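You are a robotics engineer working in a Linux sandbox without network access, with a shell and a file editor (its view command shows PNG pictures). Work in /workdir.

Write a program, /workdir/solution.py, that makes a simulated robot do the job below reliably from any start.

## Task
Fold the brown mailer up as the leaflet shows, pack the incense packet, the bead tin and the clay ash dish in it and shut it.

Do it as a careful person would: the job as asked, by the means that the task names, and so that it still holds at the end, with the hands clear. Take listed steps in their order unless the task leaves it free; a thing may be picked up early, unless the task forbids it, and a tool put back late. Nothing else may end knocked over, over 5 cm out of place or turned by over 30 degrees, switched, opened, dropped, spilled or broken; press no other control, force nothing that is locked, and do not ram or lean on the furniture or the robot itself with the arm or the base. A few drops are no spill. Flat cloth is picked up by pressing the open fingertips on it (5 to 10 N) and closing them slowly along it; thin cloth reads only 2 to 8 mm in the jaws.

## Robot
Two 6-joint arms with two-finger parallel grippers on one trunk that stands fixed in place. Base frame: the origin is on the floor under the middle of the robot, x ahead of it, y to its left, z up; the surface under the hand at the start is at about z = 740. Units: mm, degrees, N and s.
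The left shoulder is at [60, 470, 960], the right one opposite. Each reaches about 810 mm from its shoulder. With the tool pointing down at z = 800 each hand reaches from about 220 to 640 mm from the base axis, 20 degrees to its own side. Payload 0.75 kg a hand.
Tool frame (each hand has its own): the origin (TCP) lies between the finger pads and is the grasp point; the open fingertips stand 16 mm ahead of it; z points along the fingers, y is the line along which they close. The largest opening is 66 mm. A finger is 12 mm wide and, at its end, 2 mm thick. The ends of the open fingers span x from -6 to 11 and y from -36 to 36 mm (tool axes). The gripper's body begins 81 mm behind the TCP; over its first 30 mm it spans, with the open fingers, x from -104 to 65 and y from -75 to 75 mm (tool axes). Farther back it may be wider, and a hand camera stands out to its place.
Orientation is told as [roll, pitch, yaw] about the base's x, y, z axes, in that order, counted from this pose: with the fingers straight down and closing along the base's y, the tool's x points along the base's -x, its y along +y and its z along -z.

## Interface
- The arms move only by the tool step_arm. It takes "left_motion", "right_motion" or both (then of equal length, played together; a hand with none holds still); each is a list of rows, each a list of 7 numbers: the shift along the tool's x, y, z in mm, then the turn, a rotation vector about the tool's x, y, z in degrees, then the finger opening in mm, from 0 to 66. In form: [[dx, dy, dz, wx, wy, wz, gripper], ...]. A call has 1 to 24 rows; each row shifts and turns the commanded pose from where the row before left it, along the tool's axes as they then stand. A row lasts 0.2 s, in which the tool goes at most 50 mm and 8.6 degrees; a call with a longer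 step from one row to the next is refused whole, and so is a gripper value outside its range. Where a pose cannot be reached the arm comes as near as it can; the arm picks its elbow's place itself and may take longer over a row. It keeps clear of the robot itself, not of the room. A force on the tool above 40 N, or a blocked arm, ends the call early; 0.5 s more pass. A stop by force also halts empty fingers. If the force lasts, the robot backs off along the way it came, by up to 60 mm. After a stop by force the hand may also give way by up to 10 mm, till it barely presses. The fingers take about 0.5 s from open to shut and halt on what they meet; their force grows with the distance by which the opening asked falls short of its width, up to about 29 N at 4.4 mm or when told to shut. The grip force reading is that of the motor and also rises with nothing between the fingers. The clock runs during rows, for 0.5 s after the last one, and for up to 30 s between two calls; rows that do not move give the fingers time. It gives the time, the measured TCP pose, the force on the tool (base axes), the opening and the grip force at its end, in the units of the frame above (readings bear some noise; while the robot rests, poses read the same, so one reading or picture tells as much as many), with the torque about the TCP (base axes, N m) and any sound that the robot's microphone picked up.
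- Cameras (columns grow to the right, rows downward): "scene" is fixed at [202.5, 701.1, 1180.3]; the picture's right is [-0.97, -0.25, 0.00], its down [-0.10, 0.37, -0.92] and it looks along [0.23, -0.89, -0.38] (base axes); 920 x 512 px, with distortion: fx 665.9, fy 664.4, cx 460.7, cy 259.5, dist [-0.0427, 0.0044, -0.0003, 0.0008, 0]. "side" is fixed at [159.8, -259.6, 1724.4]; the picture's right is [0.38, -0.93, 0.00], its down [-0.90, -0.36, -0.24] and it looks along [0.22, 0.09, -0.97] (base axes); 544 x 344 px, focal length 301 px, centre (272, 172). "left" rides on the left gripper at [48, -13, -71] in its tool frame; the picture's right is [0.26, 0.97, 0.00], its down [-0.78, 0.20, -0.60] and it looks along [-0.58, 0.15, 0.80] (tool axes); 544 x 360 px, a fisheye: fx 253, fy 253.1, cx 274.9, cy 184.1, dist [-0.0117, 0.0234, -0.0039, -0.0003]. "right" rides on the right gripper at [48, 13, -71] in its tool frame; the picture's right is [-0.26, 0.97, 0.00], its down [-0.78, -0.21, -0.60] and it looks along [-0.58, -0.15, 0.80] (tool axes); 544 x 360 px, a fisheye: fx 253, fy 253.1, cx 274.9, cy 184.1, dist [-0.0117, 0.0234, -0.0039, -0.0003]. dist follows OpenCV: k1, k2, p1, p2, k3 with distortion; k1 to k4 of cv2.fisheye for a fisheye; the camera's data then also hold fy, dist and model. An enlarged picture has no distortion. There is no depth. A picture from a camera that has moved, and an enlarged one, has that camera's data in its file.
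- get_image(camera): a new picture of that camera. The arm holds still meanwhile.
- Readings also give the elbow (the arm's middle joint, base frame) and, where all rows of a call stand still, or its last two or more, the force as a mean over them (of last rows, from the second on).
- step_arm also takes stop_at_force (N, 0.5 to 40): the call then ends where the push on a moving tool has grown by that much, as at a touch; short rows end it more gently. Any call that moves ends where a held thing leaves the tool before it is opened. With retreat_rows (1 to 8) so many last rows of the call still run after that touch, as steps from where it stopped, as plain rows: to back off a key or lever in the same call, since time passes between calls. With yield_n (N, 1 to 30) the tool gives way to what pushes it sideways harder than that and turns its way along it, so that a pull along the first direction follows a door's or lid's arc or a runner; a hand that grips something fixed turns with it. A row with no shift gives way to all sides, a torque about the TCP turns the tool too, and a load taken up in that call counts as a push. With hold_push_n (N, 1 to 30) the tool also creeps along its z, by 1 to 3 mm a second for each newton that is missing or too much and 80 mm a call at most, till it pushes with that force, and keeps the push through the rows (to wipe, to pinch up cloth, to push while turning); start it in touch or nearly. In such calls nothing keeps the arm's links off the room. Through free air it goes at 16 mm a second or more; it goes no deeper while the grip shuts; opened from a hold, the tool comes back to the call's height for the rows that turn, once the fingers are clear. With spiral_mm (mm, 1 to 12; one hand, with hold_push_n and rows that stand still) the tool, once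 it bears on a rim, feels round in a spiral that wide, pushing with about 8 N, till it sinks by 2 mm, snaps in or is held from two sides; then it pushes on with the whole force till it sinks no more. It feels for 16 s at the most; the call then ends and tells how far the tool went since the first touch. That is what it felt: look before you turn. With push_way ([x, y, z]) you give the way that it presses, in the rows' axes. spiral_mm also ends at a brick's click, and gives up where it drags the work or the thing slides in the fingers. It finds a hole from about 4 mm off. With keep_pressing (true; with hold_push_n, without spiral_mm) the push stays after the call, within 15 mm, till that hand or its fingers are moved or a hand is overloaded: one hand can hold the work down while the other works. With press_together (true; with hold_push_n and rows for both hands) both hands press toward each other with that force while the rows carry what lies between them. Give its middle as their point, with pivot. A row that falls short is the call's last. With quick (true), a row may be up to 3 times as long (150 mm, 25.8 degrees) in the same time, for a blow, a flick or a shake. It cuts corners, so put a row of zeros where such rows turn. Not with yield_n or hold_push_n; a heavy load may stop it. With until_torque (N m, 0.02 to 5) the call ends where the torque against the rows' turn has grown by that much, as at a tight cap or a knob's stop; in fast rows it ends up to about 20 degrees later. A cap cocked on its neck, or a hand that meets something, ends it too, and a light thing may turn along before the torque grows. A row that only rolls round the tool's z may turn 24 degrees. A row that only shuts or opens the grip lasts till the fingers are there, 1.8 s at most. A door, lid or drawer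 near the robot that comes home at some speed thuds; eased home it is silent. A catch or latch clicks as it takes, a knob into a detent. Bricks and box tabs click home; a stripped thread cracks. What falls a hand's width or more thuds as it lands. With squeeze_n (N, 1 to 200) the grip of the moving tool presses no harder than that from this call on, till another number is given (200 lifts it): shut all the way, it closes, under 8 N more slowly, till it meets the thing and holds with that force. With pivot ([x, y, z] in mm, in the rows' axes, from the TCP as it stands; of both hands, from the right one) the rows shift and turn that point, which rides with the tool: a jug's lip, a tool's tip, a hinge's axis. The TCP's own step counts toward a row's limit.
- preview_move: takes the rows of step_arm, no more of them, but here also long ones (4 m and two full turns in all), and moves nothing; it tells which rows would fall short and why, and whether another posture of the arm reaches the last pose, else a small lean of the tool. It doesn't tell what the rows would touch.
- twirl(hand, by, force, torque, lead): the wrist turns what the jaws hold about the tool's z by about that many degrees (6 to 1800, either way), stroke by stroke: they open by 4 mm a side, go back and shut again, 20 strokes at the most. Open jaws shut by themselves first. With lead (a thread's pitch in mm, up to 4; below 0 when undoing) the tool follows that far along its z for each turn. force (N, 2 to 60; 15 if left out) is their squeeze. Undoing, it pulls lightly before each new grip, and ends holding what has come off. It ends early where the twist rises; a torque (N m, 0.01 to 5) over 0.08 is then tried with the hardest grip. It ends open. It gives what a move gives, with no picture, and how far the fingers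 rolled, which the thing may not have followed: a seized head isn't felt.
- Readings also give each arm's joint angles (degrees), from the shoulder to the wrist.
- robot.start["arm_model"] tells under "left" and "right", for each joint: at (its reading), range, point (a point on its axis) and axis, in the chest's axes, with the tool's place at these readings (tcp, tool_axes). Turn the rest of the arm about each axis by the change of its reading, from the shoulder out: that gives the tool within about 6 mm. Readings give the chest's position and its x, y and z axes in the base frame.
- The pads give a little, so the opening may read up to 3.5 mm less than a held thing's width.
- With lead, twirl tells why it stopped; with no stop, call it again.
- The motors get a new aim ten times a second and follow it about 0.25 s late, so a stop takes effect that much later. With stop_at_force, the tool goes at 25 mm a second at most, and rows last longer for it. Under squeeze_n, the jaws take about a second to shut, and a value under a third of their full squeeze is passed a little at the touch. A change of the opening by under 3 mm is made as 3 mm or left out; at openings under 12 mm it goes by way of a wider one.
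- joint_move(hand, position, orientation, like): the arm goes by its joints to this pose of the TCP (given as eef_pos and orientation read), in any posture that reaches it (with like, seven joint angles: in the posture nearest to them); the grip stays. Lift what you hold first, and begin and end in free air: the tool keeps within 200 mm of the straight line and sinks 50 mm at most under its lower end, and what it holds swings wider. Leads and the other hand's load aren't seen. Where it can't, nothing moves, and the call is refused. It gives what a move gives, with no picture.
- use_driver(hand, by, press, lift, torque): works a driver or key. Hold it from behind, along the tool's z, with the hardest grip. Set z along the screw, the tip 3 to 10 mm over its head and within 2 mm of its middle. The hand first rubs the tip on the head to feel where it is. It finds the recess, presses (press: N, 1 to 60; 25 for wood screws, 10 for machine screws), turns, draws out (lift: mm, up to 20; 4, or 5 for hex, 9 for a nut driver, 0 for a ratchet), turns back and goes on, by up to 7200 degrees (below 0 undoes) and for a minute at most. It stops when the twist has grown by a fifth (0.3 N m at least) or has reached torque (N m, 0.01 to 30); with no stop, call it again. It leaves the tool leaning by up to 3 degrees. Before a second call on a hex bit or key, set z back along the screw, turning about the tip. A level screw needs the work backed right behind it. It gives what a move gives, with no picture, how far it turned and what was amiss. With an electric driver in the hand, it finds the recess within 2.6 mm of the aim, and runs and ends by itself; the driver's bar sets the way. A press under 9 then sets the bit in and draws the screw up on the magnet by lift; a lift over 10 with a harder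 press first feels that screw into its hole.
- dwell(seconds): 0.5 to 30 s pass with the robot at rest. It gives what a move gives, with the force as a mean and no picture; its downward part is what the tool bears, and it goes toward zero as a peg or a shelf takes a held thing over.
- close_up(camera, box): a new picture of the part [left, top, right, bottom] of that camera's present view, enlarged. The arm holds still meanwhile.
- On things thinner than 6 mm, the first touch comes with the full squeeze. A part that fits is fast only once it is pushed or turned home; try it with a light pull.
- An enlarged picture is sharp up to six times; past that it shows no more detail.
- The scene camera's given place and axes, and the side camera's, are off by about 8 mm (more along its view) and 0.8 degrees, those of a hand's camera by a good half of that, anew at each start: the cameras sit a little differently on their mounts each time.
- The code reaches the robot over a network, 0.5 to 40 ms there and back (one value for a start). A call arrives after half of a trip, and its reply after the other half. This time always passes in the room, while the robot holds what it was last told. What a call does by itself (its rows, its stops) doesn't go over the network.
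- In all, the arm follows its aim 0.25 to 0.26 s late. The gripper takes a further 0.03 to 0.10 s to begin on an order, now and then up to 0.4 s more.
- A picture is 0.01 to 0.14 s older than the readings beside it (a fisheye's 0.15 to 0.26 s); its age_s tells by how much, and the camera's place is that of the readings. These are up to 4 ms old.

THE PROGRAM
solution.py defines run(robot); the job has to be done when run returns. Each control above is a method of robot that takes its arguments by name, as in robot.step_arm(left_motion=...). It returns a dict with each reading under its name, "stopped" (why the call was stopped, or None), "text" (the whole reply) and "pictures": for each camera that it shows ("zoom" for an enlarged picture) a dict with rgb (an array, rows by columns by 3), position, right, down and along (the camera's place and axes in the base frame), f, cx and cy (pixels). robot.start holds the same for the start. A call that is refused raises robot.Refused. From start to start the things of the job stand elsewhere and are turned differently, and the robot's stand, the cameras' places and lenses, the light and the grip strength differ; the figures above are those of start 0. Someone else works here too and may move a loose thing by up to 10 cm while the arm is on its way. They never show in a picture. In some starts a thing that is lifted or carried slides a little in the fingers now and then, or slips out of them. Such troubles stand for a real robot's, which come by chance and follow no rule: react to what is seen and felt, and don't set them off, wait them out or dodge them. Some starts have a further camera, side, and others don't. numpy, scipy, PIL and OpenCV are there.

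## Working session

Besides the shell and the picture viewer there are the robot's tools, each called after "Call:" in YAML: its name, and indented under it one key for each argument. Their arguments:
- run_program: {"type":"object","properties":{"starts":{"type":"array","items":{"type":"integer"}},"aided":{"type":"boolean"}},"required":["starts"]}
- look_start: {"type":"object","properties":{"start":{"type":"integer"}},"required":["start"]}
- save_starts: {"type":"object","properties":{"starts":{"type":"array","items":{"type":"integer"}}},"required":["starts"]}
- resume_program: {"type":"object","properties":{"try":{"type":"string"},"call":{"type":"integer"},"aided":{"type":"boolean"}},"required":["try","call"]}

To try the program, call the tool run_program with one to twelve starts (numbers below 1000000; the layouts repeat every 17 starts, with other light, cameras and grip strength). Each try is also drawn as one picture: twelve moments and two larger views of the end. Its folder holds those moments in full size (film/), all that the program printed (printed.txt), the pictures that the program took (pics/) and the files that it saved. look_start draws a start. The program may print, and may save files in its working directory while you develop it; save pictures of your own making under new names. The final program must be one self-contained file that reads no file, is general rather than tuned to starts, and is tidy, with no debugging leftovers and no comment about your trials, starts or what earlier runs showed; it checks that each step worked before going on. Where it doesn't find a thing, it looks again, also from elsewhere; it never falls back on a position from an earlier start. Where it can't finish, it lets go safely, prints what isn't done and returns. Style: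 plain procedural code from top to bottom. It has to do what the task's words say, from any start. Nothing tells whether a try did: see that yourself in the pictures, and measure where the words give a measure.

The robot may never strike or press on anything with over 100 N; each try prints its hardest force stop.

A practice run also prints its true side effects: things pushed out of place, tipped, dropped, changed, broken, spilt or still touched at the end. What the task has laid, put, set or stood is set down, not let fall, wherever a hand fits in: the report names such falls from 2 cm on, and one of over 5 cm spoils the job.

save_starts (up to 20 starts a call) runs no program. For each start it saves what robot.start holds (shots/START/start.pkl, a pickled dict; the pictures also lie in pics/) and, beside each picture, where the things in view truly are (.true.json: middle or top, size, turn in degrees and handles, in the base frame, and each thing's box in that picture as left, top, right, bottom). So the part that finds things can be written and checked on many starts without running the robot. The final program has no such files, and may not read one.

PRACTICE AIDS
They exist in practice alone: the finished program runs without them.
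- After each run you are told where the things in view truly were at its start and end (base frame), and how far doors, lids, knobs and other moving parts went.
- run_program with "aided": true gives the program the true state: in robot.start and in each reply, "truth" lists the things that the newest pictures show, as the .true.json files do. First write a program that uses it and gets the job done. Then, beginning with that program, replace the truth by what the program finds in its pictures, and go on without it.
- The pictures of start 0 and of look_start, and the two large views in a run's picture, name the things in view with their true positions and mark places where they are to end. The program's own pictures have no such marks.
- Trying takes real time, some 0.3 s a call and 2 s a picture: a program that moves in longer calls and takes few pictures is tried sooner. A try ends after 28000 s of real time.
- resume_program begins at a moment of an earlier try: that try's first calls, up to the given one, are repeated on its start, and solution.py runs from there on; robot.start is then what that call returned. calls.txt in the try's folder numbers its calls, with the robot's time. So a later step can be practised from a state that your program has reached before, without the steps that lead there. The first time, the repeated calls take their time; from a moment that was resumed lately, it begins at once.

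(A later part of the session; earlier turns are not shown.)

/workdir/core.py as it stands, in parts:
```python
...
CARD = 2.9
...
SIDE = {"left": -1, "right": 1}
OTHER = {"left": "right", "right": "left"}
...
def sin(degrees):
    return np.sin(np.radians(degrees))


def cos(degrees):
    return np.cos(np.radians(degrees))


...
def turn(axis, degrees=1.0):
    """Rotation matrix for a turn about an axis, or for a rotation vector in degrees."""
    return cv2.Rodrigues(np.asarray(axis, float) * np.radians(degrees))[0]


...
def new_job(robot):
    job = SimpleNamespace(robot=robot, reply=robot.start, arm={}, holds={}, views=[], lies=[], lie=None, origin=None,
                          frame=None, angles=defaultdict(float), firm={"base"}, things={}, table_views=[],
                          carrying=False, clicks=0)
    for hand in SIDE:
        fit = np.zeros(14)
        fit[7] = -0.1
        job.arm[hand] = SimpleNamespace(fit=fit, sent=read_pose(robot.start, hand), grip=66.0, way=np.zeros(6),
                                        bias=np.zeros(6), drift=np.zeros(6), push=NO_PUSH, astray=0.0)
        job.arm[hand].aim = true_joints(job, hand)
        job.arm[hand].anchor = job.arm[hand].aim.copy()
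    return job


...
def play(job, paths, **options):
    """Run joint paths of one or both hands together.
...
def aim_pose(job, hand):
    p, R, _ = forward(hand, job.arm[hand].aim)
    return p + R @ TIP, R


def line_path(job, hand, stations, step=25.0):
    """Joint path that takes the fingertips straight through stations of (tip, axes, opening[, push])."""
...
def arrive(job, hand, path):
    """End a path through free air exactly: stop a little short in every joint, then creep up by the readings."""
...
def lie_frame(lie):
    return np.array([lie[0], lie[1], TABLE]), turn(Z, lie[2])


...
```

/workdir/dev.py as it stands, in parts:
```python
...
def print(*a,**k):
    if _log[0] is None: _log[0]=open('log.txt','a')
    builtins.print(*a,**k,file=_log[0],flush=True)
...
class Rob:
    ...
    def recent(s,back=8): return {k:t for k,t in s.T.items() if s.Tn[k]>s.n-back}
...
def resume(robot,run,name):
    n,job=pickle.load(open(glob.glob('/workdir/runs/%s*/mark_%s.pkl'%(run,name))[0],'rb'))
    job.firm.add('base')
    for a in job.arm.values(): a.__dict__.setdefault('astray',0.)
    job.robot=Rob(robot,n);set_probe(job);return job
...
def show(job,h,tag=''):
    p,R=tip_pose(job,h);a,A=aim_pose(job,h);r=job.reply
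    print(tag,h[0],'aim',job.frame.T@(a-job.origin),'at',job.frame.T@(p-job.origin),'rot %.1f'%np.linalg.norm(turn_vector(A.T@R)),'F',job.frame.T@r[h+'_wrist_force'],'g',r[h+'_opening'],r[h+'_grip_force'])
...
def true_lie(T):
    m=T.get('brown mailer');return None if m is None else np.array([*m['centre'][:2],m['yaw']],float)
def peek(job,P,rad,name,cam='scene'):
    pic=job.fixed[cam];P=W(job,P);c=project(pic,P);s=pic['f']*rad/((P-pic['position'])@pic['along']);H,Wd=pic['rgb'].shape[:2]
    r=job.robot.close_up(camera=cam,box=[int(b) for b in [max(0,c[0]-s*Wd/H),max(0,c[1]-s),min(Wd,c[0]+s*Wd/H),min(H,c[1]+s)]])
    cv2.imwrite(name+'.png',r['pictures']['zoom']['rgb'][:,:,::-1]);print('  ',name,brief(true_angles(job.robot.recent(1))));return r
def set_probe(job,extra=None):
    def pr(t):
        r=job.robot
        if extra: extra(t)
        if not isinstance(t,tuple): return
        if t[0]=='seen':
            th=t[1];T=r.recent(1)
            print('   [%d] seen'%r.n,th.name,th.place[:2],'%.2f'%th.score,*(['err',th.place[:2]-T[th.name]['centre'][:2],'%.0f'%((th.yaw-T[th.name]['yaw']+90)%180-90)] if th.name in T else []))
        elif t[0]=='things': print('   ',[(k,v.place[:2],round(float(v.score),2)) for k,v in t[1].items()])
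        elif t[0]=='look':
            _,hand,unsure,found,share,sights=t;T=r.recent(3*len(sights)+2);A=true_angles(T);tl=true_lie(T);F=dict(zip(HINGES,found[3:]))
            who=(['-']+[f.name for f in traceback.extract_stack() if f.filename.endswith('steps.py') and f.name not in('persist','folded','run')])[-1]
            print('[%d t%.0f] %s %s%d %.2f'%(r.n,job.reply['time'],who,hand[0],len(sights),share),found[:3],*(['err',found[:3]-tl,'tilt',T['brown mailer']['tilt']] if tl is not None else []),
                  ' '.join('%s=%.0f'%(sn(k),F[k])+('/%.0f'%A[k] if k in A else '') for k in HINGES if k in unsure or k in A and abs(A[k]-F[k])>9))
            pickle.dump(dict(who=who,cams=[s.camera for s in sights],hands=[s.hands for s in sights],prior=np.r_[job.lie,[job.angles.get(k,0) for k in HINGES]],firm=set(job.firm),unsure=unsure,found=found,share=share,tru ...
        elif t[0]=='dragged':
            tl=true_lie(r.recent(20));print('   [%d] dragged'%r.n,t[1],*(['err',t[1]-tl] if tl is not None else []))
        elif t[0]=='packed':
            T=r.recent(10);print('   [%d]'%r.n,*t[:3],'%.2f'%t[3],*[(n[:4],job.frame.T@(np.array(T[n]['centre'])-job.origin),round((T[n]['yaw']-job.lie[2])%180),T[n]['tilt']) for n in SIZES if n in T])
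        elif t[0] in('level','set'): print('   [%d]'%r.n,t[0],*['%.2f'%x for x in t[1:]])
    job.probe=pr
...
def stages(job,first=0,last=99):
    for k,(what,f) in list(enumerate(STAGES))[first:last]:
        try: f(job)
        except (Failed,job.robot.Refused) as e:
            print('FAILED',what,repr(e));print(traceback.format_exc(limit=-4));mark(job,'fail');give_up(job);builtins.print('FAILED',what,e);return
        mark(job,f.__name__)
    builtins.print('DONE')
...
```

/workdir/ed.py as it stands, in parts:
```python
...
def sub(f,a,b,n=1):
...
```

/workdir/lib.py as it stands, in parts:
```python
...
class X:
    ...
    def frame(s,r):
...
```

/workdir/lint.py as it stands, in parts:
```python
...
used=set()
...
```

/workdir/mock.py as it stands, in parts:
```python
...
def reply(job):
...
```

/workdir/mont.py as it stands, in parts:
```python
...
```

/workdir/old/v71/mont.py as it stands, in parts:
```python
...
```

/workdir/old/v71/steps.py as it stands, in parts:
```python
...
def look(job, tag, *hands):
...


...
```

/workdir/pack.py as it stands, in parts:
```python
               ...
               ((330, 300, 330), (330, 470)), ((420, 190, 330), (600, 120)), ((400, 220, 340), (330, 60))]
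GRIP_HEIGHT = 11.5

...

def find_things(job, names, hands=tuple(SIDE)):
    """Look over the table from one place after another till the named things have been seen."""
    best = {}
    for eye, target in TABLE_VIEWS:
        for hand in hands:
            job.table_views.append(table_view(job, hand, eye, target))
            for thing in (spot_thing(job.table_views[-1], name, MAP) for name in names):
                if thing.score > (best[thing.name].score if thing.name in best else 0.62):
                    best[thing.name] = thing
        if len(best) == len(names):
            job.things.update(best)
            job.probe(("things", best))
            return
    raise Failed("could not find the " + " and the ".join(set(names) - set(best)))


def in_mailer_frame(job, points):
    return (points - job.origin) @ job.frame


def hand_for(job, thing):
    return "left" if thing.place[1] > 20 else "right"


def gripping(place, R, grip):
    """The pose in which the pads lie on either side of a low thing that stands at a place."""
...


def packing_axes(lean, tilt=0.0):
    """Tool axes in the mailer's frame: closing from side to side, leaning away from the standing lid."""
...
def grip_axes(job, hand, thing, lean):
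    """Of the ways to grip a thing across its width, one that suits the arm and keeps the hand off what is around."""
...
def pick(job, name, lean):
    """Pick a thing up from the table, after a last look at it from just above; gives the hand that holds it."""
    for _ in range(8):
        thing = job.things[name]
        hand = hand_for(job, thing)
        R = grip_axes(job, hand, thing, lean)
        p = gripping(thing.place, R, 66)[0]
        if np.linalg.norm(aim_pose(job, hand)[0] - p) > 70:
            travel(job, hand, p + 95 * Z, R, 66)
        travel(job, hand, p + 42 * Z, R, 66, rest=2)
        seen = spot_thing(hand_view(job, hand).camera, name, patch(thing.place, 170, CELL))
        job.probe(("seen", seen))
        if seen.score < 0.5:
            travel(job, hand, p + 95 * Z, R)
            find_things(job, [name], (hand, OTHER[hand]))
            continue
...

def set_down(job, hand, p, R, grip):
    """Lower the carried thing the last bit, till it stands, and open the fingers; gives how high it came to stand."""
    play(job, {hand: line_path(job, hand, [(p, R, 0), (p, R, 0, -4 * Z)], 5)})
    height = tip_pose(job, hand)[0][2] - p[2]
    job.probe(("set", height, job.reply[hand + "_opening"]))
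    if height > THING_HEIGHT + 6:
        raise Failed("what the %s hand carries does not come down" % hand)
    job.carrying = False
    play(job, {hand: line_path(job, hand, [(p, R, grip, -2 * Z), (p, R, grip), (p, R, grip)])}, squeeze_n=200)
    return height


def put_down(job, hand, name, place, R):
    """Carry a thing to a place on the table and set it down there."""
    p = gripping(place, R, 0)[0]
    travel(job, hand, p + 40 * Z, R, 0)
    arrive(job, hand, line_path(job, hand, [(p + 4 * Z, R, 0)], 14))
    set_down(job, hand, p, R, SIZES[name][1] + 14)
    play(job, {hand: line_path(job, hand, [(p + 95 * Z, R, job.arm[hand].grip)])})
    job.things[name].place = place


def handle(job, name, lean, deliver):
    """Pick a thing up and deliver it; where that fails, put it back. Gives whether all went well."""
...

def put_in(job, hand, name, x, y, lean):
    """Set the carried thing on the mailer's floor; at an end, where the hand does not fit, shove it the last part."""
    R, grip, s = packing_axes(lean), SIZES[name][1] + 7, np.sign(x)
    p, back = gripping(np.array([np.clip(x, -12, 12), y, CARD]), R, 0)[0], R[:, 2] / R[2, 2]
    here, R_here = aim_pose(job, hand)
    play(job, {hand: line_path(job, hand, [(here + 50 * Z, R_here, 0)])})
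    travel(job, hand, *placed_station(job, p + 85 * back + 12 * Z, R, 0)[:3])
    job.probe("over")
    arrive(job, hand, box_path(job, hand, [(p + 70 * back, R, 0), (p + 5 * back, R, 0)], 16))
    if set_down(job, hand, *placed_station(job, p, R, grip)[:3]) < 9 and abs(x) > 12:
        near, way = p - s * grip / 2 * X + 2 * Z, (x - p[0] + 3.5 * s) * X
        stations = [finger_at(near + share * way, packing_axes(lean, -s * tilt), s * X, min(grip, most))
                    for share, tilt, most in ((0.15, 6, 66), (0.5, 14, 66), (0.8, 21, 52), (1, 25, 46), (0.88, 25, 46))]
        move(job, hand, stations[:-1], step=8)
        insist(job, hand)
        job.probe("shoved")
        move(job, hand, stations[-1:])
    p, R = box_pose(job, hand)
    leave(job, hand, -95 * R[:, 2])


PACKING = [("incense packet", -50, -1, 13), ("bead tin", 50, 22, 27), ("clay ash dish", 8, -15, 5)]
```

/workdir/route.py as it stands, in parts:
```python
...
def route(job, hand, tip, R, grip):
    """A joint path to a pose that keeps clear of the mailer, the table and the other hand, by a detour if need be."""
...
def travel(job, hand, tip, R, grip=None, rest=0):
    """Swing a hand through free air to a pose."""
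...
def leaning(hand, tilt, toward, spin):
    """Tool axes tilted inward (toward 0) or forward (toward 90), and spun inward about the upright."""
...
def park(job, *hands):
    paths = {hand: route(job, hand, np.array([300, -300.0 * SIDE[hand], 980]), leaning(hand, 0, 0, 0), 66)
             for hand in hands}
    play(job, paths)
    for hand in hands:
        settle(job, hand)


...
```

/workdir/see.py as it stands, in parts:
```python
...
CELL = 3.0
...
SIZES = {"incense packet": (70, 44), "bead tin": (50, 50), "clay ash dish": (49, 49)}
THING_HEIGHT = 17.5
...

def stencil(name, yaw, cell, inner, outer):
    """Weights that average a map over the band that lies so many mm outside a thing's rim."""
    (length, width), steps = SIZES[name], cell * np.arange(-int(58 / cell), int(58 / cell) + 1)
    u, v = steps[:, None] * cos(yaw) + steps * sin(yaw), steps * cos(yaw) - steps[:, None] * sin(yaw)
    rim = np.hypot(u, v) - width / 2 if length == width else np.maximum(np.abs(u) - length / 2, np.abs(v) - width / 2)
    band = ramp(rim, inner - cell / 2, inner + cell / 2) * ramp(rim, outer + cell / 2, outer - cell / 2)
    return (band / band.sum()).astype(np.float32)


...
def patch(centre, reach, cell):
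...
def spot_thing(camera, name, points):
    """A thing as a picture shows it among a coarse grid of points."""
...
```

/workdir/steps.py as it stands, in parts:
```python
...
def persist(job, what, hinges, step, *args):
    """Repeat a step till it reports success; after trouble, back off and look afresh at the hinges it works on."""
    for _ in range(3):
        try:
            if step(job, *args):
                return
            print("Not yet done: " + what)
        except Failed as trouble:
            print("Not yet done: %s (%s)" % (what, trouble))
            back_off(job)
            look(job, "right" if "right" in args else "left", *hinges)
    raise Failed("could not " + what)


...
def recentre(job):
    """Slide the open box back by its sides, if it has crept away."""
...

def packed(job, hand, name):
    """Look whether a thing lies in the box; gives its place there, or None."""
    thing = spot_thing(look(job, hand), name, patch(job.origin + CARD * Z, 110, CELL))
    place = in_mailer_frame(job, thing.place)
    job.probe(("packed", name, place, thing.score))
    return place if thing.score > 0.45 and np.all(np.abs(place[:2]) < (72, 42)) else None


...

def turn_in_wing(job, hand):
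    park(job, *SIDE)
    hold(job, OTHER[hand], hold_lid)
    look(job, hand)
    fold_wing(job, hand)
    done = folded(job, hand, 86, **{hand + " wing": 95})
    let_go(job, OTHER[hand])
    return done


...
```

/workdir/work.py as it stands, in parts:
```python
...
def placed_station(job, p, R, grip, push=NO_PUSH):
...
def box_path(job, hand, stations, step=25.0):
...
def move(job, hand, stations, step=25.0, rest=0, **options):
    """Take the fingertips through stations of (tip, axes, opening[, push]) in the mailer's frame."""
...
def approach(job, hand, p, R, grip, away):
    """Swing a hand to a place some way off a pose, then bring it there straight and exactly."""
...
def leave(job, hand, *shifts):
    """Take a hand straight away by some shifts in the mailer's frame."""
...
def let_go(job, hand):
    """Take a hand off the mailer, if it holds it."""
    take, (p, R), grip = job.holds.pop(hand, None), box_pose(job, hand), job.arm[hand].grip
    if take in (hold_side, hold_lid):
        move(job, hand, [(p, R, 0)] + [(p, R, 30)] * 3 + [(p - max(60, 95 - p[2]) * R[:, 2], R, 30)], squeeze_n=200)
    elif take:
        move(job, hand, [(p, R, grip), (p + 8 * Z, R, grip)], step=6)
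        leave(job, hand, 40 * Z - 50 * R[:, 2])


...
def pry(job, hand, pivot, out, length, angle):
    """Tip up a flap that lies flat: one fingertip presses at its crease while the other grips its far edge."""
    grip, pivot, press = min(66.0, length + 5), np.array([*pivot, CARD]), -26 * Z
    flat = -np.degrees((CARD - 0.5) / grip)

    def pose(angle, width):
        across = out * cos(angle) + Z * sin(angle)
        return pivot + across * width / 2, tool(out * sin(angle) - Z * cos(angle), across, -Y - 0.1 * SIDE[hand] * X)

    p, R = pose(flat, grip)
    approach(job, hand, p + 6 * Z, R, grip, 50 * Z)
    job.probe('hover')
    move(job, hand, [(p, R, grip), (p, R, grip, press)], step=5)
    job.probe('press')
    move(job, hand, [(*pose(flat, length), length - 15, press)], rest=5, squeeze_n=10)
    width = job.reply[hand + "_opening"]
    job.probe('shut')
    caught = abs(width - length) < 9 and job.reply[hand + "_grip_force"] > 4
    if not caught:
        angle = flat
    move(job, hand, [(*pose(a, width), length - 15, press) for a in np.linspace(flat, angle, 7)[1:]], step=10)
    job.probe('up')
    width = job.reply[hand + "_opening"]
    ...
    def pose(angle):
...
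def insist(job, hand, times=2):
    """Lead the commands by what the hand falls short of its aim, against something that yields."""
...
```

```bash
cd /workdir; cat ed.py; cat > e1.py <<'E'
from ed import *
s=open('pack.py').read()
i=s.index('def put_in(')
s=s[:i]+'''PACKING = {"incense packet": (50, 2), "bead tin": (52, 23), "clay ash dish": (0, -16)}


def packing_lean(y):
    """How far a hand must lean away from the standing lid, with its fingertips so far back in the box."""
    return np.interp(y, [-16, 0, 23], [5, 13, 27])


def clearance(job, name, place, others):
    """How near a thing set at a place in the box, or the fingers beside it, would come to other things."""
    length, width = SIZES[name]
    rim = [turn(Z, angle) @ X * width / 2 + np.sign(sin(angle)) * (length - width) / 2 * Y for angle in range(5, 360, 10)]
    fingers = [[s * (width / 2 + out), y, 0] for s in (1, -1) for out in (4, 9) for y in (-9, 0, 9)]
    points = job.origin + (place + np.r_[rim, fingers]) @ job.frame.T
    return min([beyond_rim(other.name, other.yaw, *(points - other.place).T[:2]).min() for other in others], default=99)


def put_in(job, hand, name, place):
    """Set the carried thing on the mailer's floor."""
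    R = packing_axes(packing_lean(place[1]))
    p, back = gripping(place, R, 0)[0], R[:, 2] / R[2, 2]
    here, R_here = aim_pose(job, hand)
    play(job, {hand: line_path(job, hand, [(here + 50 * Z, R_here, 0)])})
    travel(job, hand, *placed_station(job, p + 85 * back + 12 * Z, R, 0)[:3])
    job.probe("over")
    arrive(job, hand, box_path(job, hand, [(p + 70 * back, R, 0), (p + 22 * Z, R, 0)], 16))
    set_down(job, hand, *placed_station(job, p, R, SIZES[name][1] + 7)[:3], 13)
    move(job, hand, [(p + 20 * Z, R, job.arm[hand].grip), (p + 95 * back, R, job.arm[hand].grip)], step=14)


def shove(job, thing, x):
    """Push a thing along the floor with shut fingers, to an end of the box, where open ones do not fit."""
    place, way = in_mailer_frame(job, thing.place), np.sign(x)
    hand, R = "left" if way > 0 else "right", packing_axes(packing_lean(place[1]))
    p = gripping(place + 4 * Z - way * (thing.width / 2 + 12) * X, R, 0)[0]
    end = p + (x - place[0] + 6 * way) * X + Z
    approach(job, hand, p, R, 0, -90 * R[:, 2])
    job.probe("beside")
    move(job, hand, [(end, R, 0)], step=5)
    insist(job, hand, 1)
    job.probe("shoved")
    leave(job, hand, 3 * Z - 10 * way * X, -90 * R[:, 2])
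'''
open('pack.py','w').write(s)
sub('pack.py','GRIP_HEIGHT = 11.5','GRIP_HEIGHT = 10.5')
sub('pack.py','def set_down(job, hand, p, R, grip):\n    """Lower the carried thing the last bit, till it stands, and open the fingers; gives how high it came to stand."""','def set_down(job, hand, p, R, grip, highest):\n    """Lower the carried thing the last bit, till it stands, and open the fingers, unless it stands too high."""')
sub('pack.py','if height > THING_HEIGHT + 6:','if height > highest:')
sub('pack.py',', squeeze_n=200)\n    return height\n',', squeeze_n=200)\n')
sub('pack.py','''    travel(job, hand, p + 40 * Z, R, 0)
    arrive(job, hand, line_path(job, hand, [(p + 4 * Z, R, 0)], 14))
    set_down(job, hand, p, R, SIZES[name][1] + 14)''','''    travel(job, hand, p + 45 * Z, R, 0)
    arrive(job, hand, line_path(job, hand, [(p + 14 * Z, R, 0)], 14))
    set_down(job, hand, p, R, SIZES[name][1] + 14, THING_HEIGHT)''')
sub('pack.py','''                if thing.score > (best[thing.name].score if thing.name in best else 0.62):
''','''                if thing.score > (best[thing.name].score if thing.name in best else 0.62) and not in_box(job, thing):
''')
sub('pack.py','''def find_things(''','''def in_mailer_frame(job, points):
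    return (points - job.origin) @ job.frame


def in_box(job, thing):
    return np.all(np.abs(in_mailer_frame(job, thing.place)[:2]) < (85, 52))


def find_things(''')
sub('pack.py','''def in_mailer_frame(job, points):
    return (points - job.origin) @ job.frame


def hand_for''','def hand_for')
sub('pack.py','''        R = grip_axes(job, hand, thing, lean)
        p = gripping(thing.place, R, 66)[0]
''','''        park(job, OTHER[hand])
        R = grip_axes(job, hand, thing, lean)
        p = gripping(thing.place, R, 66)[0]
''')
sub('route.py','''    paths = {hand: route(job, hand, np.array([300, -300.0 * SIDE[hand], 980]), leaning(hand, 0, 0, 0), 66)
             for hand in hands}
    play(job, paths)
    for hand in hands:
''','''    """Take hands to their resting places, unless they are there."""
    places = {hand: np.array([300, -300.0 * SIDE[hand], 980]) for hand in hands}
    paths = {hand: route(job, hand, place, leaning(hand, 0, 0, 0), 66) for hand, place in places.items()
             if np.linalg.norm(aim_pose(job, hand)[0] - place) > 20}
    play(job, paths)
    for hand in paths:
''')
sub('see.py','''def stencil(name, yaw, cell, inner, outer):
    """Weights that average a map over the band that lies so many mm outside a thing's rim."""
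    (length, width), steps = SIZES[name], cell * np.arange(-int(58 / cell), int(58 / cell) + 1)
    u, v = steps[:, None] * cos(yaw) + steps * sin(yaw), steps * cos(yaw) - steps[:, None] * sin(yaw)
    rim = np.hypot(u, v) - width / 2 if length == width else np.maximum(np.abs(u) - length / 2, np.abs(v) - width / 2)
''','''def beyond_rim(name, yaw, x, y):
    """How far outside a thing's rim some points lie, given from its middle."""
    (length, width), u, v = SIZES[name], x * cos(yaw) + y * sin(yaw), y * cos(yaw) - x * sin(yaw)
    return np.hypot(u, v) - width / 2 if length == width else np.maximum(np.abs(u) - length / 2, np.abs(v) - width / 2)


def stencil(name, yaw, cell, inner, outer):
    """Weights that average a map over the band that lies so many mm outside a thing's rim."""
    steps = cell * np.arange(-int(58 / cell), int(58 / cell) + 1)
    rim = beyond_rim(name, yaw, steps[:, None], steps)
''')
s=open('steps.py').read()
i,j=s.index('def packed('),s.index('def turn_in_wing')
s=s[:i]+'''def contents(job, names):
    """Those of the named things that are seen in the box; for one that is missing, the other hand looks too."""
    seen = {}
    for hand in SIDE:
        if len(seen) < len(names):
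            park(job, OTHER[hand])
            camera = look(job, hand)
            things = [spot_thing(camera, name, patch(job.origin + CARD * Z, 110, CELL)) for name in names]
            job.probe(("packed", things))
            seen = {thing.name: thing for thing in things if thing.score > 0.3 and in_box(job, thing)}
    return seen


def pack_thing(job, name):
    """Set a thing in the box, where those before it leave most room, and push it to its own end if it has one."""
    names, (end, y) = list(PACKING)[:list(PACKING).index(name) + 1], PACKING[name]
    if name not in job.packed:
        recentre(job)
        if name in job.handled:
            find_things(job, [name])
        job.handled.add(name)
        place = max((np.array([x, y, CARD]) for x in range(-12, 19, 2)),
                    key=lambda place: clearance(job, name, place, job.packed.values()))
        handle(job, name, packing_lean(y), lambda hand: put_in(job, hand, name, place))
        job.packed = contents(job, names)
    for _ in range(3):
        if name not in job.packed:
            return False
        xs = [in_mailer_frame(job, job.packed[other].place)[0] for other in names if other in job.packed]
        way = np.sign(xs[-1] - np.mean(xs[:-1] or 0))
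        if not end or way * xs[-1] > end - 5:
            break
        park(job, *SIDE)
        shove(job, job.packed[name], way * end)
        job.packed = contents(job, names)
    return name in job.packed


def pack_things(job):
    """Pack the three things side by side, clear of where the wings and the flap will come."""
    for name in PACKING:
        persist(job, "pack the " + name, [], pack_thing, name)


'''+s[j:]
open('steps.py','w').write(s)
sub('core.py','carrying=False, clicks=0)','carrying=False, handled=set(), packed={}, clicks=0)')
sub('steps.py','    for _ in range(3):\n        try:\n            if step','    for _ in range(4):\n        try:\n            if step')
sub('work.py','''    job.probe('press')
''','''    for _ in range(4):
        if job.frame @ np.cross(Z, out) @ job.reply[hand + "_wrist_torque"] < 0.6:
            break
        flat -= 0.6
        move(job, hand, [(*pose(flat, grip), grip, press)])
    job.probe('press')
''')
sub('work.py','''one fingertip presses at its crease while the other grips its far edge."""''','''one fingertip presses at its crease while the other grips its far edge.

    For a good grip the hand is first rolled till the wrist feels that the far fingertip bears on the table too.
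    """''')
sub('dev.py',"    job.firm.add('base')\n","    job.firm.add('base');job.__dict__.setdefault('handled',set());job.__dict__.setdefault('packed',{})\n")
s=open('dev.py').read()
i,j=s.index("            T=r.recent(10);print('   [%d]'%r.n,*t[:3]"),s.index("        elif t[0] in('level'")
s=s[:i]+'''            T=r.recent(4);o,F=lie_frame(true_lie(T)) if 'brown mailer' in T else (job.origin,job.frame)
            print('   [%d] packed'%r.n,*['%s %s %.0f s%.2f'%(h.name[:4],in_mailer_frame(job,h.place)[:2],(h.yaw-job.lie[2])%180,h.score)+(' / %s %.0f tilt %.0f;'%(F.T@(np.array(T[h.name]['centre'])-o),(T[h.name]['yaw']-job.lie[2])%180,T[h.name]['tilt']) if h.name in T else ';') for h in t[1]])
'''+s[j:]
open('dev.py','w').write(s)
E
python3 e1.py; python3 -c "import dev"; python3 build.py; python3 lint.py | grep -v local
```

```text
import re
def sub(f,a,b,n=1):
    s=open(f).read(); assert a in s,(f,a); open(f,'w').write(s.replace(a,b) if n==0 else s.replace(a,b,n))
def cut(f,name,new=''):
    s=open(f).read();m=re.search(r'^def %s\(.*?(?=^(def |[A-Z_]+ = |# ---)|\Z)'%name,s,flags=re.S|re.M);assert m,name
    open(f,'w').write((s[:m.start()]+(new.strip('\n')+'\n\n\n' if new else '')+s[m.end():]).rstrip('\n')+'\n')
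2131 lines
unused: []
twice: set()
long: [629, 1402, 1735]
```

```bash
cd /workdir; cat > e1.py <<'E'
from ed import *
sub('steps.py','''    if name not in job.packed:
        recentre(job)
        if name in job.handled:
            find_things(job, [name])
        job.handled.add(name)
''','''    if name in job.handled:
        job.packed = contents(job, names)
    if name not in job.packed:
        recentre(job)
        if name in job.handled:
            find_things(job, [name])
        job.handled.add(name)
''')
sub('steps.py','range(-12, 19, 2)','range(-16, 17, 2)')
sub('steps.py','seen = {thing.name: thing for thing in things if thing.score > 0.3 and in_box(job, thing)}','seen = {thing.name: thing for thing in things if thing.score > 0.3 and in_box(job, thing)} | seen')
sub('steps.py','''        except Failed as trouble:
            print("Not yet done: %s (%s)"''','''        except Failed as trouble:
            if job.carrying:
                raise
            print("Not yet done: %s (%s)"''')
E
python3 e1.py; cat v.sh; cat > solution.py <<'E'
import sys; sys.path.insert(0,'/workdir')
from dev import *
def run(robot):
    job=resume(robot,'079_start0','roll_sides')
    k=[0]
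    def ex(t):
        if t in('beside','shoved'): k[0]+=1;show(job,'left',t);show(job,'right',t);peek(job,(0,0,50),110,'a%d'%k[0]);peek(job,(0,0,50),130,'a%ds'%k[0],'side')
    set_probe(job,ex)
    stages(job,5,6)
E
```

```text
#!/bin/bash
# v.sh cols height : log and montage of the newest run's a*.png
cd /workdir; d=$(ls -d runs/* | tail -1); [ -n "$3" ] && d=$(ls -d runs/$3*| tail -1)
cat $d/log.txt; tail -5 $d/printed.txt
f=$(ls -v $d/a*.png 2>/dev/null); [ -n "$f" ] && python3 mont.py a.png ${1:-3} ${2:-280} 0.8 $f
exit 0
```

Call:
resume_program:
  try: "079_start0"
  call: 367
  aided: true

```text
start 0: the program ran to its end; ended at 903 s after 127 calls; force stops 0; side effects: none; picture: runs/080_start0/film.png
truly, at the start (base frame, mm): brown mailer middle [348.0, -112.0, 741.0], turned -73.0 degrees; incense packet middle [291.0, -353.0, 749.0], turned -23.0 degrees; brown mailer inside top [352.0, -111.0, 743.0], turned -73.0 degrees; bead tin middle [506.0, 200.0, 749.0], turned -76.0 degrees; clay ash dish middle [519.0, -359.0, 748.0], turned -7.0 degrees; clay bough middle [425.0, -505.0, 784.0], turned 0.0 degrees; clay trunk middle [370.0, -563.0, 810.0], turned -90.0 degrees; clay wreath middle [467.0, -563.0, 809.0], turned 0.0 degrees; brown mailer left wall top middle [300.0, 41.0, 741.0], turned to 0.0 degrees (shut 90.0, open 0.0); brown mailer left back ear middle [394.0, 22.0, 741.0], turned to 0.0 degrees (shut 90.0, open 0.0); brown mailer left outer wall middle [310.0, 7.0, 741.0], turned to -0.0 degrees (shut 90.0, open 0.0); brown mailer left inner wall middle [290.0, 73.0, 741.0], turned to 0.0 degrees (shut 90.0, open 0.0); pegged painting block middle [425.0, -535.0, 756.0], turned -90.0 degrees; brown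 mailer right inner wall middle [406.0, -297.0, 741.0], turned to 0.0 degrees (shut 90.0, open 0.0); brown mailer left lid wing middle [478.0, 39.0, 741.0], turned to 0.0 degrees (shut 90.0, open 0.0); brown mailer left front ear middle [234.0, -28.0, 741.0], turned to -0.0 degrees (shut 90.0, open 0.0)
truly, at the end (base frame, mm): brown mailer middle [368.0, 33.0, 741.0], turned -90.0 degrees; incense packet middle [372.0, 81.0, 752.0], turned 174.0 degrees; brown mailer inside top [372.0, 33.0, 743.0], turned -90.0 degrees; bead tin middle [396.0, -15.0, 752.0], turned -159.0 degrees; clay ash dish middle [352.0, 21.0, 751.0], turned 113.0 degrees; brown mailer left lid wing middle [423.0, 138.0, 857.0], turned to 0.1 degrees (shut 90.0, open 0.0); brown mailer left wall top middle [368.0, 123.0, 805.0], turned to 82.2 degrees (shut 90.0, open 0.0); brown mailer tuck flap middle [424.0, 33.0, 937.0], turned to -0.0 degrees (shut 90.0, open 0.0); brown mailer left front ear middle [337.0, 123.0, 772.0], turned to 89.5 degrees (shut 90.0, open 0.0); brown mailer left outer wall middle [368.0, 126.0, 773.0], turned to 89.6 degrees (shut 90.0, open 0.0); brown mailer left inner wall middle [368.0, 119.0, 774.0], turned to 97.1 degrees (shut 90.0, open 0.0); brown mailer left back ear middle [398.0, 123.0, 772.0], turned to 89.5 degrees (shut 90.0, open 0.0); brown mailer lid middle [424.0, 33.0, 857.0], turned to 0.0 degrees (shut 90.0, open 0.0); brown mailer front wall middle [314.0, 32.0, 773.0], turned to 89.4 degrees (shut 90.0, open 0.0); brown mailer back wall middle [423.0, 33.0, 773.0], turned to 89.3 degrees (shut 90.0, open 0.0); brown mailer right wall top middle [369.0, -57.0, 805.0], turned to 82.1 degrees (shut 90.0, open 0.0)
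truly, parts that move: brown mailer left wall top turns from 90 (shut) to 0 (open) degrees: 0 at the start, -0.7 to 98.9 on the way, 82.2 at the end; brown mailer left back ear turns from 90 (shut) to 0 (open) degrees: 0 at the start, -32.2 to 145.9 on the way, 89.5 at the end; brown mailer left outer wall turns from 90 (shut) to 0 (open) degrees: -0 at the start, -0.2 to 90.4 on the way, 89.6 at the end; brown mailer left inner wall turns from 90 (shut) to 0 (open) degrees: 0 at the start, 0 to 109.3 on the way, 97.1 at the end; brown mailer right inner wall turns from 90 (shut) to 0 (open) degrees: 0 at the start, 0 to 102 on the way, 97.1 at the end; brown mailer left lid wing turns from 90 (shut) to 0 (open) degrees: 0 at the start, 0 to 0.1 on the way, 0.1 at the end; brown mailer left front ear turns from 90 (shut) to 0 (open) degrees: -0 at the start, -29.8 to 149.2 on the way, 89.5 at the end; brown mailer right front ear turns from 90 (shut) to 0 (open) degrees: -0 at the start, -29.8 to 143.9 on the way, 89.5 at the end
DONE
```

```bash
cd /workdir; ./v.sh
```

```text
   [370] seen incense packet [ 288. -354.] 0.82 err [-3. -1.] 0
   [384] set 2.28 42.80
[392 t745] contents l2 0.92 [367.4  28.9 -90.2] err [-1.6 -2.1 -0.2] tilt 0 
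   [392] packed ince [-10.   1.] 89 s0.79 / [-11.  -1.  12.] 90 tilt 0;
beside l aim [-273.2  -65.9  239.8] at [-273.6  -65.   241.8] rot 0.3 F [ 0.5  0.5 -1.1] g 66.0 0.0
beside r aim [21.8  4.4 12.1] at [21.8  4.4 12.1] rot 0.0 F [ 3.3 -1.8  0.9] g 0.0 21.0
   a1 front=89 back=89 lo=90 li=97 lfe=90 ro=90 rt=82 ri=97 rfe=90 rbe=90
   a1s front=89 back=89 lo=90 li=97 lfe=90 ro=90 rt=82 ri=97 rfe=90 rbe=90
shoved l aim [-273.2  -65.9  239.8] at [-273.6  -64.8  242.2] rot 0.4 F [ 1.2  1.3 -1.7] g 66.0 0.0
shoved r aim [-22.    2.6  11.6] at [-22.    5.2  13.4] rot 0.3 F [ 3.8 -1.7  3.4] g 0.0 20.6
   a2 front=89 back=89 lo=90 lt=82 li=97 lfe=90 lbe=90 ro=90 ri=97 rfe=90
   a2s front=89 back=89 lo=90 lt=82 li=97 lfe=90 lbe=90 ro=90 ri=97 rfe=90
[412 t775] contents l2 0.94 [367.6  30.1 -90.1] err [-0.4 -2.9 -0.1] tilt 0 
   [412] packed ince [-44.    2.9] 83 s0.82 / [-45.   4.  12.] 84 tilt 0;
beside l aim [-272.   -66.2  239.9] at [-272.2  -65.2  241.9] rot 0.4 F [ 1.7  0.6 -0.4] g 66.0 0.1
beside r aim [-12.3   5.6  11.7] at [-12.3   5.6  11.7] rot 0.0 F [ 3.5 -2.1  1.8] g 0.0 22.4
   a3 front=89 back=89 lo=90 lt=82 li=97 lfe=90 lbe=90 ro=90 ri=97 rfe=90 rbe=90
   a3s front=89 back=89 lo=90 lt=82 li=97 lfe=90 lbe=90 ro=90 ri=97 rfe=90 rbe=90
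shoved l aim [-272.   -66.2  239.9] at [-272.2  -65.1  242.1] rot 0.5 F [ 0.8  1.9 -1.8] g 66.0 0.1
shoved r aim [-22.    4.7  11.6] at [-21.2   5.4  12. ] rot 0.2 F [ 5.8 -2.3  0.4] g 0.0 22.4
   a4 front=89 back=89 lo=90 lt=82 li=97 lfe=90 lbe=90 ro=90 ri=97 rfe=90
   a4s front=89 back=89 lo=90 lt=82 li=97 lfe=90 lbe=90 ro=90 ri=97 rfe=90
[431 t803] contents l2 0.95 [367.4  29.8 -90.1] err [-0.6 -2.2 -0.1] tilt 0 
   [431] packed ince [-46.    2.9] 83 s0.83 / [-47.   3.  12.] 83 tilt 0;
   [434] seen bead tin [527. 226.] 0.94 err [ 1. -4.] 76
   [446] set -0.11 48.30
[452 t837] contents l2 0.94 [367.7  30.1 -90.1] err [-0.3 -2.9 -0.1] tilt 0 
   [452] packed ince [-47.    1.9] 83 s0.83 / [-47.   3.  12.] 83 tilt 0; bead [16.9 25. ] 90 s0.93 / [16. 26. 12.] 104 tilt 0;
beside l aim [-18.8  30.4  12. ] at [-18.8  30.4  12. ] rot 0.0 F [-2.5 -1.5  1. ] g 0.0 22.8
beside r aim [331.6 -70.  237.1] at [333.9 -71.1 237. ] rot 0.7 F [-0.7 -0.   0.2] g 66.0 0.1
   a5 front=89 back=89 lo=90 lt=82 li=97 lfe=90 lbe=90 ro=90 ri=97 rbe=90
   a5s front=89 back=89 lo=90 lt=82 li=97 lfe=90 lbe=90 ro=90 ri=97 rbe=90
shoved l aim [21.  28.2 12.2] at [19.9 29.4 12.8] rot 0.3 F [-3.3 -1.7  1.6] g 0.0 22.4
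shoved r aim [331.6 -70.  237.1] at [334.  -71.1 237. ] rot 0.7 F [0.8 1.  0.4] g 66.0 0.1
   a6 front=89 back=89 lo=90 li=97 lbe=90 ro=90 rt=82 ri=97 rfe=90 rbe=90
   a6s front=89 back=89 lo=90 li=97 lbe=90 ro=90 rt=82 ri=97 rfe=90 rbe=90
[470 t862] contents l2 0.92 [367.6  30.2 -90.1] err [-0.4 -2.8 -0.1] tilt 0 
   [470] packed ince [-48.    3.9] 84 s0.82 / [-48.   4.  12.] 84 tilt 0; bead [47.9 27.1] 90 s0.92 / [48. 28. 12.] 111 tilt 0;
   [474] seen clay ash dish [ 515. -363.] 0.91 err [-4. -4.] 7
   [486] set 4.24 47.10
[494 t903] contents l2 0.92 [367.7  30.1 -90.1] err [-0.3 -2.9 -0.1] tilt 0 
   [494] packed ince [-48.    3.9] 84 s0.84 / [-48.   4.  12.] 84 tilt 0; bead [48.9 27.1] 90 s0.91 / [48. 28. 12.] 111 tilt 0; clay [ 13. -15.] 90 s0.84 / [ 12. -16.  11.] 23 tilt 0;
== mark pack_things call 494 t 902.7 cpu 8
DONE
```

View /workdir/a.png

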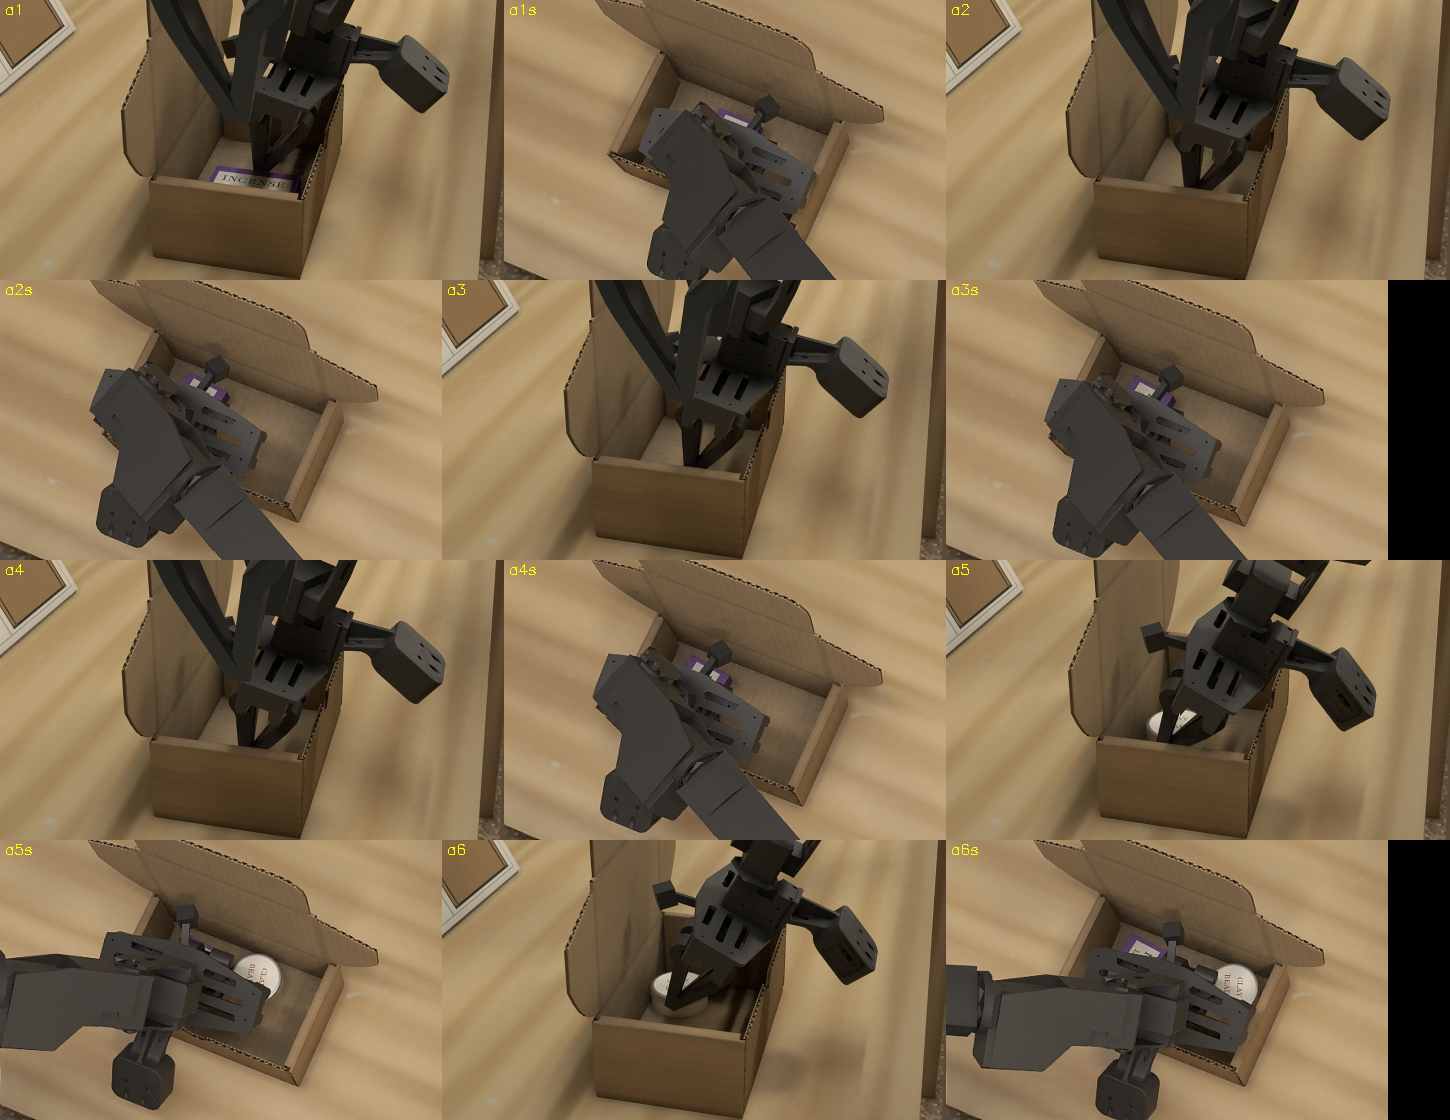

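```bash
cd /workdir; grep -n "def pack_thing" -A32 steps.py | head -60
```

```text
193:def pack_thing(job, name):
194-    """Set a thing in the box, where those before it leave most room, and push it to its own end if it has one."""
195-    names, (end, y) = list(PACKING)[:list(PACKING).index(name) + 1], PACKING[name]
196-    if name in job.handled:
197-        job.packed = contents(job, names)
198-    if name not in job.packed:
199-        recentre(job)
200-        if name in job.handled:
201-            find_things(job, [name])
202-        job.handled.add(name)
203-        place = max((np.array([x, y, CARD]) for x in range(-16, 17, 2)),
204-                    key=lambda place: clearance(job, name, place, job.packed.values()))
205-        handle(job, name, packing_lean(y), lambda hand: put_in(job, hand, name, place))
206-        job.packed = contents(job, names)
207-    for _ in range(3):
208-        if name not in job.packed:
209-            return False
210-        xs = [in_mailer_frame(job, job.packed[other].place)[0] for other in names if other in job.packed]
211-        way = np.sign(xs[-1] - np.mean(xs[:-1] or 0))
212-        if not end or way * xs[-1] > end - 5:
213-            break
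214-        park(job, *SIDE)
215-        shove(job, job.packed[name], way * end)
216-        job.packed = contents(job, names)
217-    return name in job.packed
218-
219-
220:def pack_things(job):
221-    """Pack the three things side by side, clear of where the wings and the flap will come."""
222-    for name in PACKING:
223-        persist(job, "pack the " + name, [], pack_thing, name)
224-
225-
226-def turn_in_wing(job, hand):
227-    park(job, *SIDE)
228-    hold(job, OTHER[hand], hold_lid)
229-    look(job, hand)
230-    fold_wing(job, hand)
231-    done = folded(job, hand, 86, **{hand + " wing": 95})
232-    let_go(job, OTHER[hand])
233-    return done
234-
235-
236-def turn_in_flap(job):
237-    park(job, *SIDE)
238-    look(job, "right")
239-    hold(job, "right", hold_side_top)
240-    look(job, "left")
241-    fold_flap(job, "left")
242-    return folded(job, "left", 42, flap=54)
243-
244-
245-def shut_lid(job):
246-    if job.holds.get("right") is not hold_side_top:
247-        hold(job, "right", hold_side_top)
248-        look(job, "left", "lid")
249-    tuck_flap(job)
250-    close_lid(job)
251-    job.holds["left"] = hold_down
252-    for hand in ("right", "left"):
```

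```bash
cd /workdir; python3 - <<'E'
from ed import *
sub('pack.py','(x - place[0] + 6 * way)','(x - place[0] + 9 * way)')
sub('pack.py','"bead tin": (52, 23)','"bead tin": (51, 22)')
sub('pack.py','[-16, 0, 23], [5, 13, 27]','[-16, 0, 22], [5, 13, 27]')
E
for s in 1 2 6 8 9 10; do grep -h 'shut_lid\|turn_in_flap l2.*flap\|turn_in_wing.*w=' runs/079_start$s/log.txt | cut -c1-150; done; cat t11.py; cat lk.py
```

```text
[542 t1033] turn_in_wing l2 0.92 [370.9  32.  -89.8] err [2.9 2.  0.2] tilt 0 lw=95/94
[570 t1092] turn_in_wing r2 0.92 [374.8  32.1 -90.3] err [3.8 1.1 0.7] tilt 0 rw=95/94
[600 t1153] turn_in_flap l2 0.91 [378.2  33.8 -91.7] err [4.2 0.8 0.3] tilt 0 flap=60/54
[642 t1217] shut_lid l2 0.95 [378.   34.6 -91.8] err [4.  0.6 0.2] tilt 0 lid=90/91
[534 t981] turn_in_wing l2 0.95 [368.4  28.9 -89.4] err [-1.6 -4.1 -0.4] tilt 0 lw=98/97
[564 t1041] turn_in_wing r2 0.89 [373.1  27.7 -89.8] err [ 0.1 -4.3  0.2] tilt 0 rw=96/95
[595 t1102] turn_in_flap l2 0.91 [374.8  28.9 -90.3] err [-0.2 -4.1 -0.3] tilt 0 flap=59/53
[635 t1163] shut_lid l2 0.95 [375.9  29.2 -91.7] err [-1.1 -3.8 -0.7] tilt 0 lid=88/91
[521 t972] turn_in_wing l2 0.88 [373.6  36.  -88.9] err [8.6 2.  0.1] tilt 0 lw=95/94
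[551 t1032] turn_in_wing r2 0.85 [373.2  37.2 -89.3] err [ 8.2  2.2 -0.3] tilt 0 rw=92/91
[581 t1092] turn_in_flap l2 0.88 [377.2  36.7 -90.3] err [ 9.2  1.7 -0.3] tilt 0 flap=55/54
[620 t1153] shut_lid l2 0.93 [375.4  38.2 -90.2] err [ 8.4  3.2 -0.2] tilt 0 lid=86/91
[524 t982] turn_in_wing l2 0.96 [372.3  24.  -91. ] err [3.3 2.  0. ] tilt 0 lw=96/94
[554 t1042] turn_in_wing r2 0.94 [370.3  27.5 -90.5] err [4.3 0.5 0.5] tilt 0 rw=98/97
[583 t1101] turn_in_flap l2 0.94 [374.6  30.  -92.7] err [4.6 1.  0.3] tilt 0 flap=54/52
[625 t1163] shut_lid l2 0.96 [373.5  30.8 -93.2] err [ 3.5  1.8 -0.2] tilt 0 lid=90/91
[482 t923] turn_in_wing l2 0.93 [366.7  29.  -91.4] err [-3.3 -0.  -0.4] tilt 0 lw=96/95
[511 t983] turn_in_wing r2 0.92 [365.4  30.6 -91.9] err [-3.6 -0.4  0.1] tilt 0 rw=95/94
[543 t1045] turn_in_flap l2 0.90 [369.2  30.9 -92.5] err [-1.8 -0.1  0.5] tilt 0 flap=60/54
[583 t1109] shut_lid l2 0.95 [367.   32.  -92.5] err [-4.   0.  -0.5] tilt 0 lid=87/91
[551 t1048] turn_in_wing l2 0.96 [372.   30.9 -90.7] err [ 6.  -0.1 -0.7] tilt 0 lw=94/94
[581 t1109] turn_in_wing r2 0.84 [370.4  34.8 -91.2] err [ 6.4 -0.2  0.8] tilt 0 rw=92/91
[611 t1170] turn_in_flap l2 0.91 [374.6  34.1 -91.9] err [ 6.6 -0.9  0.1] tilt 0 flap=55/53
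[654 t1233] shut_lid l2 0.96 [375.4  34.3 -91.9] err [ 7.4 -0.7  0.1] tilt 0 lid=91/91
import pickle,glob,sys
from fit import *
np.set_printoptions(precision=1,suppress=True,linewidth=200)
def load(a):
    run,n=a.split(':');L=pickle.load(open(glob.glob('/workdir/runs/%s*/look_%04d.pkl'%(run,int(n)))[0],'rb'))
    for k in('prior','found'):
        if len(L[k])<3+len(HINGES): L[k]=np.insert(L[k],3,0)
    L['firm']|={'base'};L['sights']=[new_sight(c,h) for c,h in zip(L['cams'],L['hands'])];return L
def rep(L,share,f,keys): print('%.2f'%share,f[:3]-(L['true'] if L['true'] is not None else 0),' '.join('%s=%.0f/%s'%(k,f[3+HINGES.index(k)],L['angles'].get(k)) for k in keys))
def put(s,**a):
    s=s.copy()
    for k,v in a.items(): s[3+HINGES.index(k.replace('_',' '))]=v
    return s
if __name__=='__main__':
    for a in '073_start5:275 073_start5:285 073_start5:309 073_start5:320 073_start7:283 073_start7:294 073_start7:318 073_start7:330 073_start3:226 073_start3:261 073_start3:273'.split():
        L=load(a);rep(L,*match_mailer(L['sights'],L['prior'],L['firm'],['front','back'],24),['front','back'])
    for a in '073_start0:188',:
        L=load(a);rep(L,*match_mailer(L['sights'],put(L['prior'],base=22),L['firm']-{'base'},[],24),['front','back','base'])
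    for a in '073_start3:334 073_start7:392 073_start3:345'.split():
        L=load(a);rep(L,*match_mailer(L['sights'],put(L['prior'],left_outer=50,left_top=30,left_inner=70),L['firm'],['left outer'],24),['left outer','left top','left inner','front','back'])
import pickle,sys,glob,numpy as np,cv2
from fit import *
def draw(cam,state,hands=None):
    img=cv2.resize(cam['rgb'][:,:,::-1],None,fx=1.5,fy=1.5,interpolation=cv2.INTER_CUBIC)
    if state is not None:
        R,p,P,_=posed(state);v=~hidden(P,cam['position'],R,p)
        for u in project(cam,P[v]): cv2.circle(img,tuple(np.int32(u*1.5+.25)),1,(0,255,0),-1)
    return img
if __name__=='__main__':
    rows=[]
    for a in sys.argv[1:]:
        run,n=a.split(':');raw=n.endswith('r');n=n.rstrip('r');L=pickle.load(open(glob.glob('/workdir/runs/%s*/look_%04d.pkl'%(run,int(n)))[0],'rb'))
        rows.append(np.hstack([draw(c,None if raw else L['found']) for c in L['cams'][:2]]))
    cv2.imwrite('a.png',np.vstack(rows))
```

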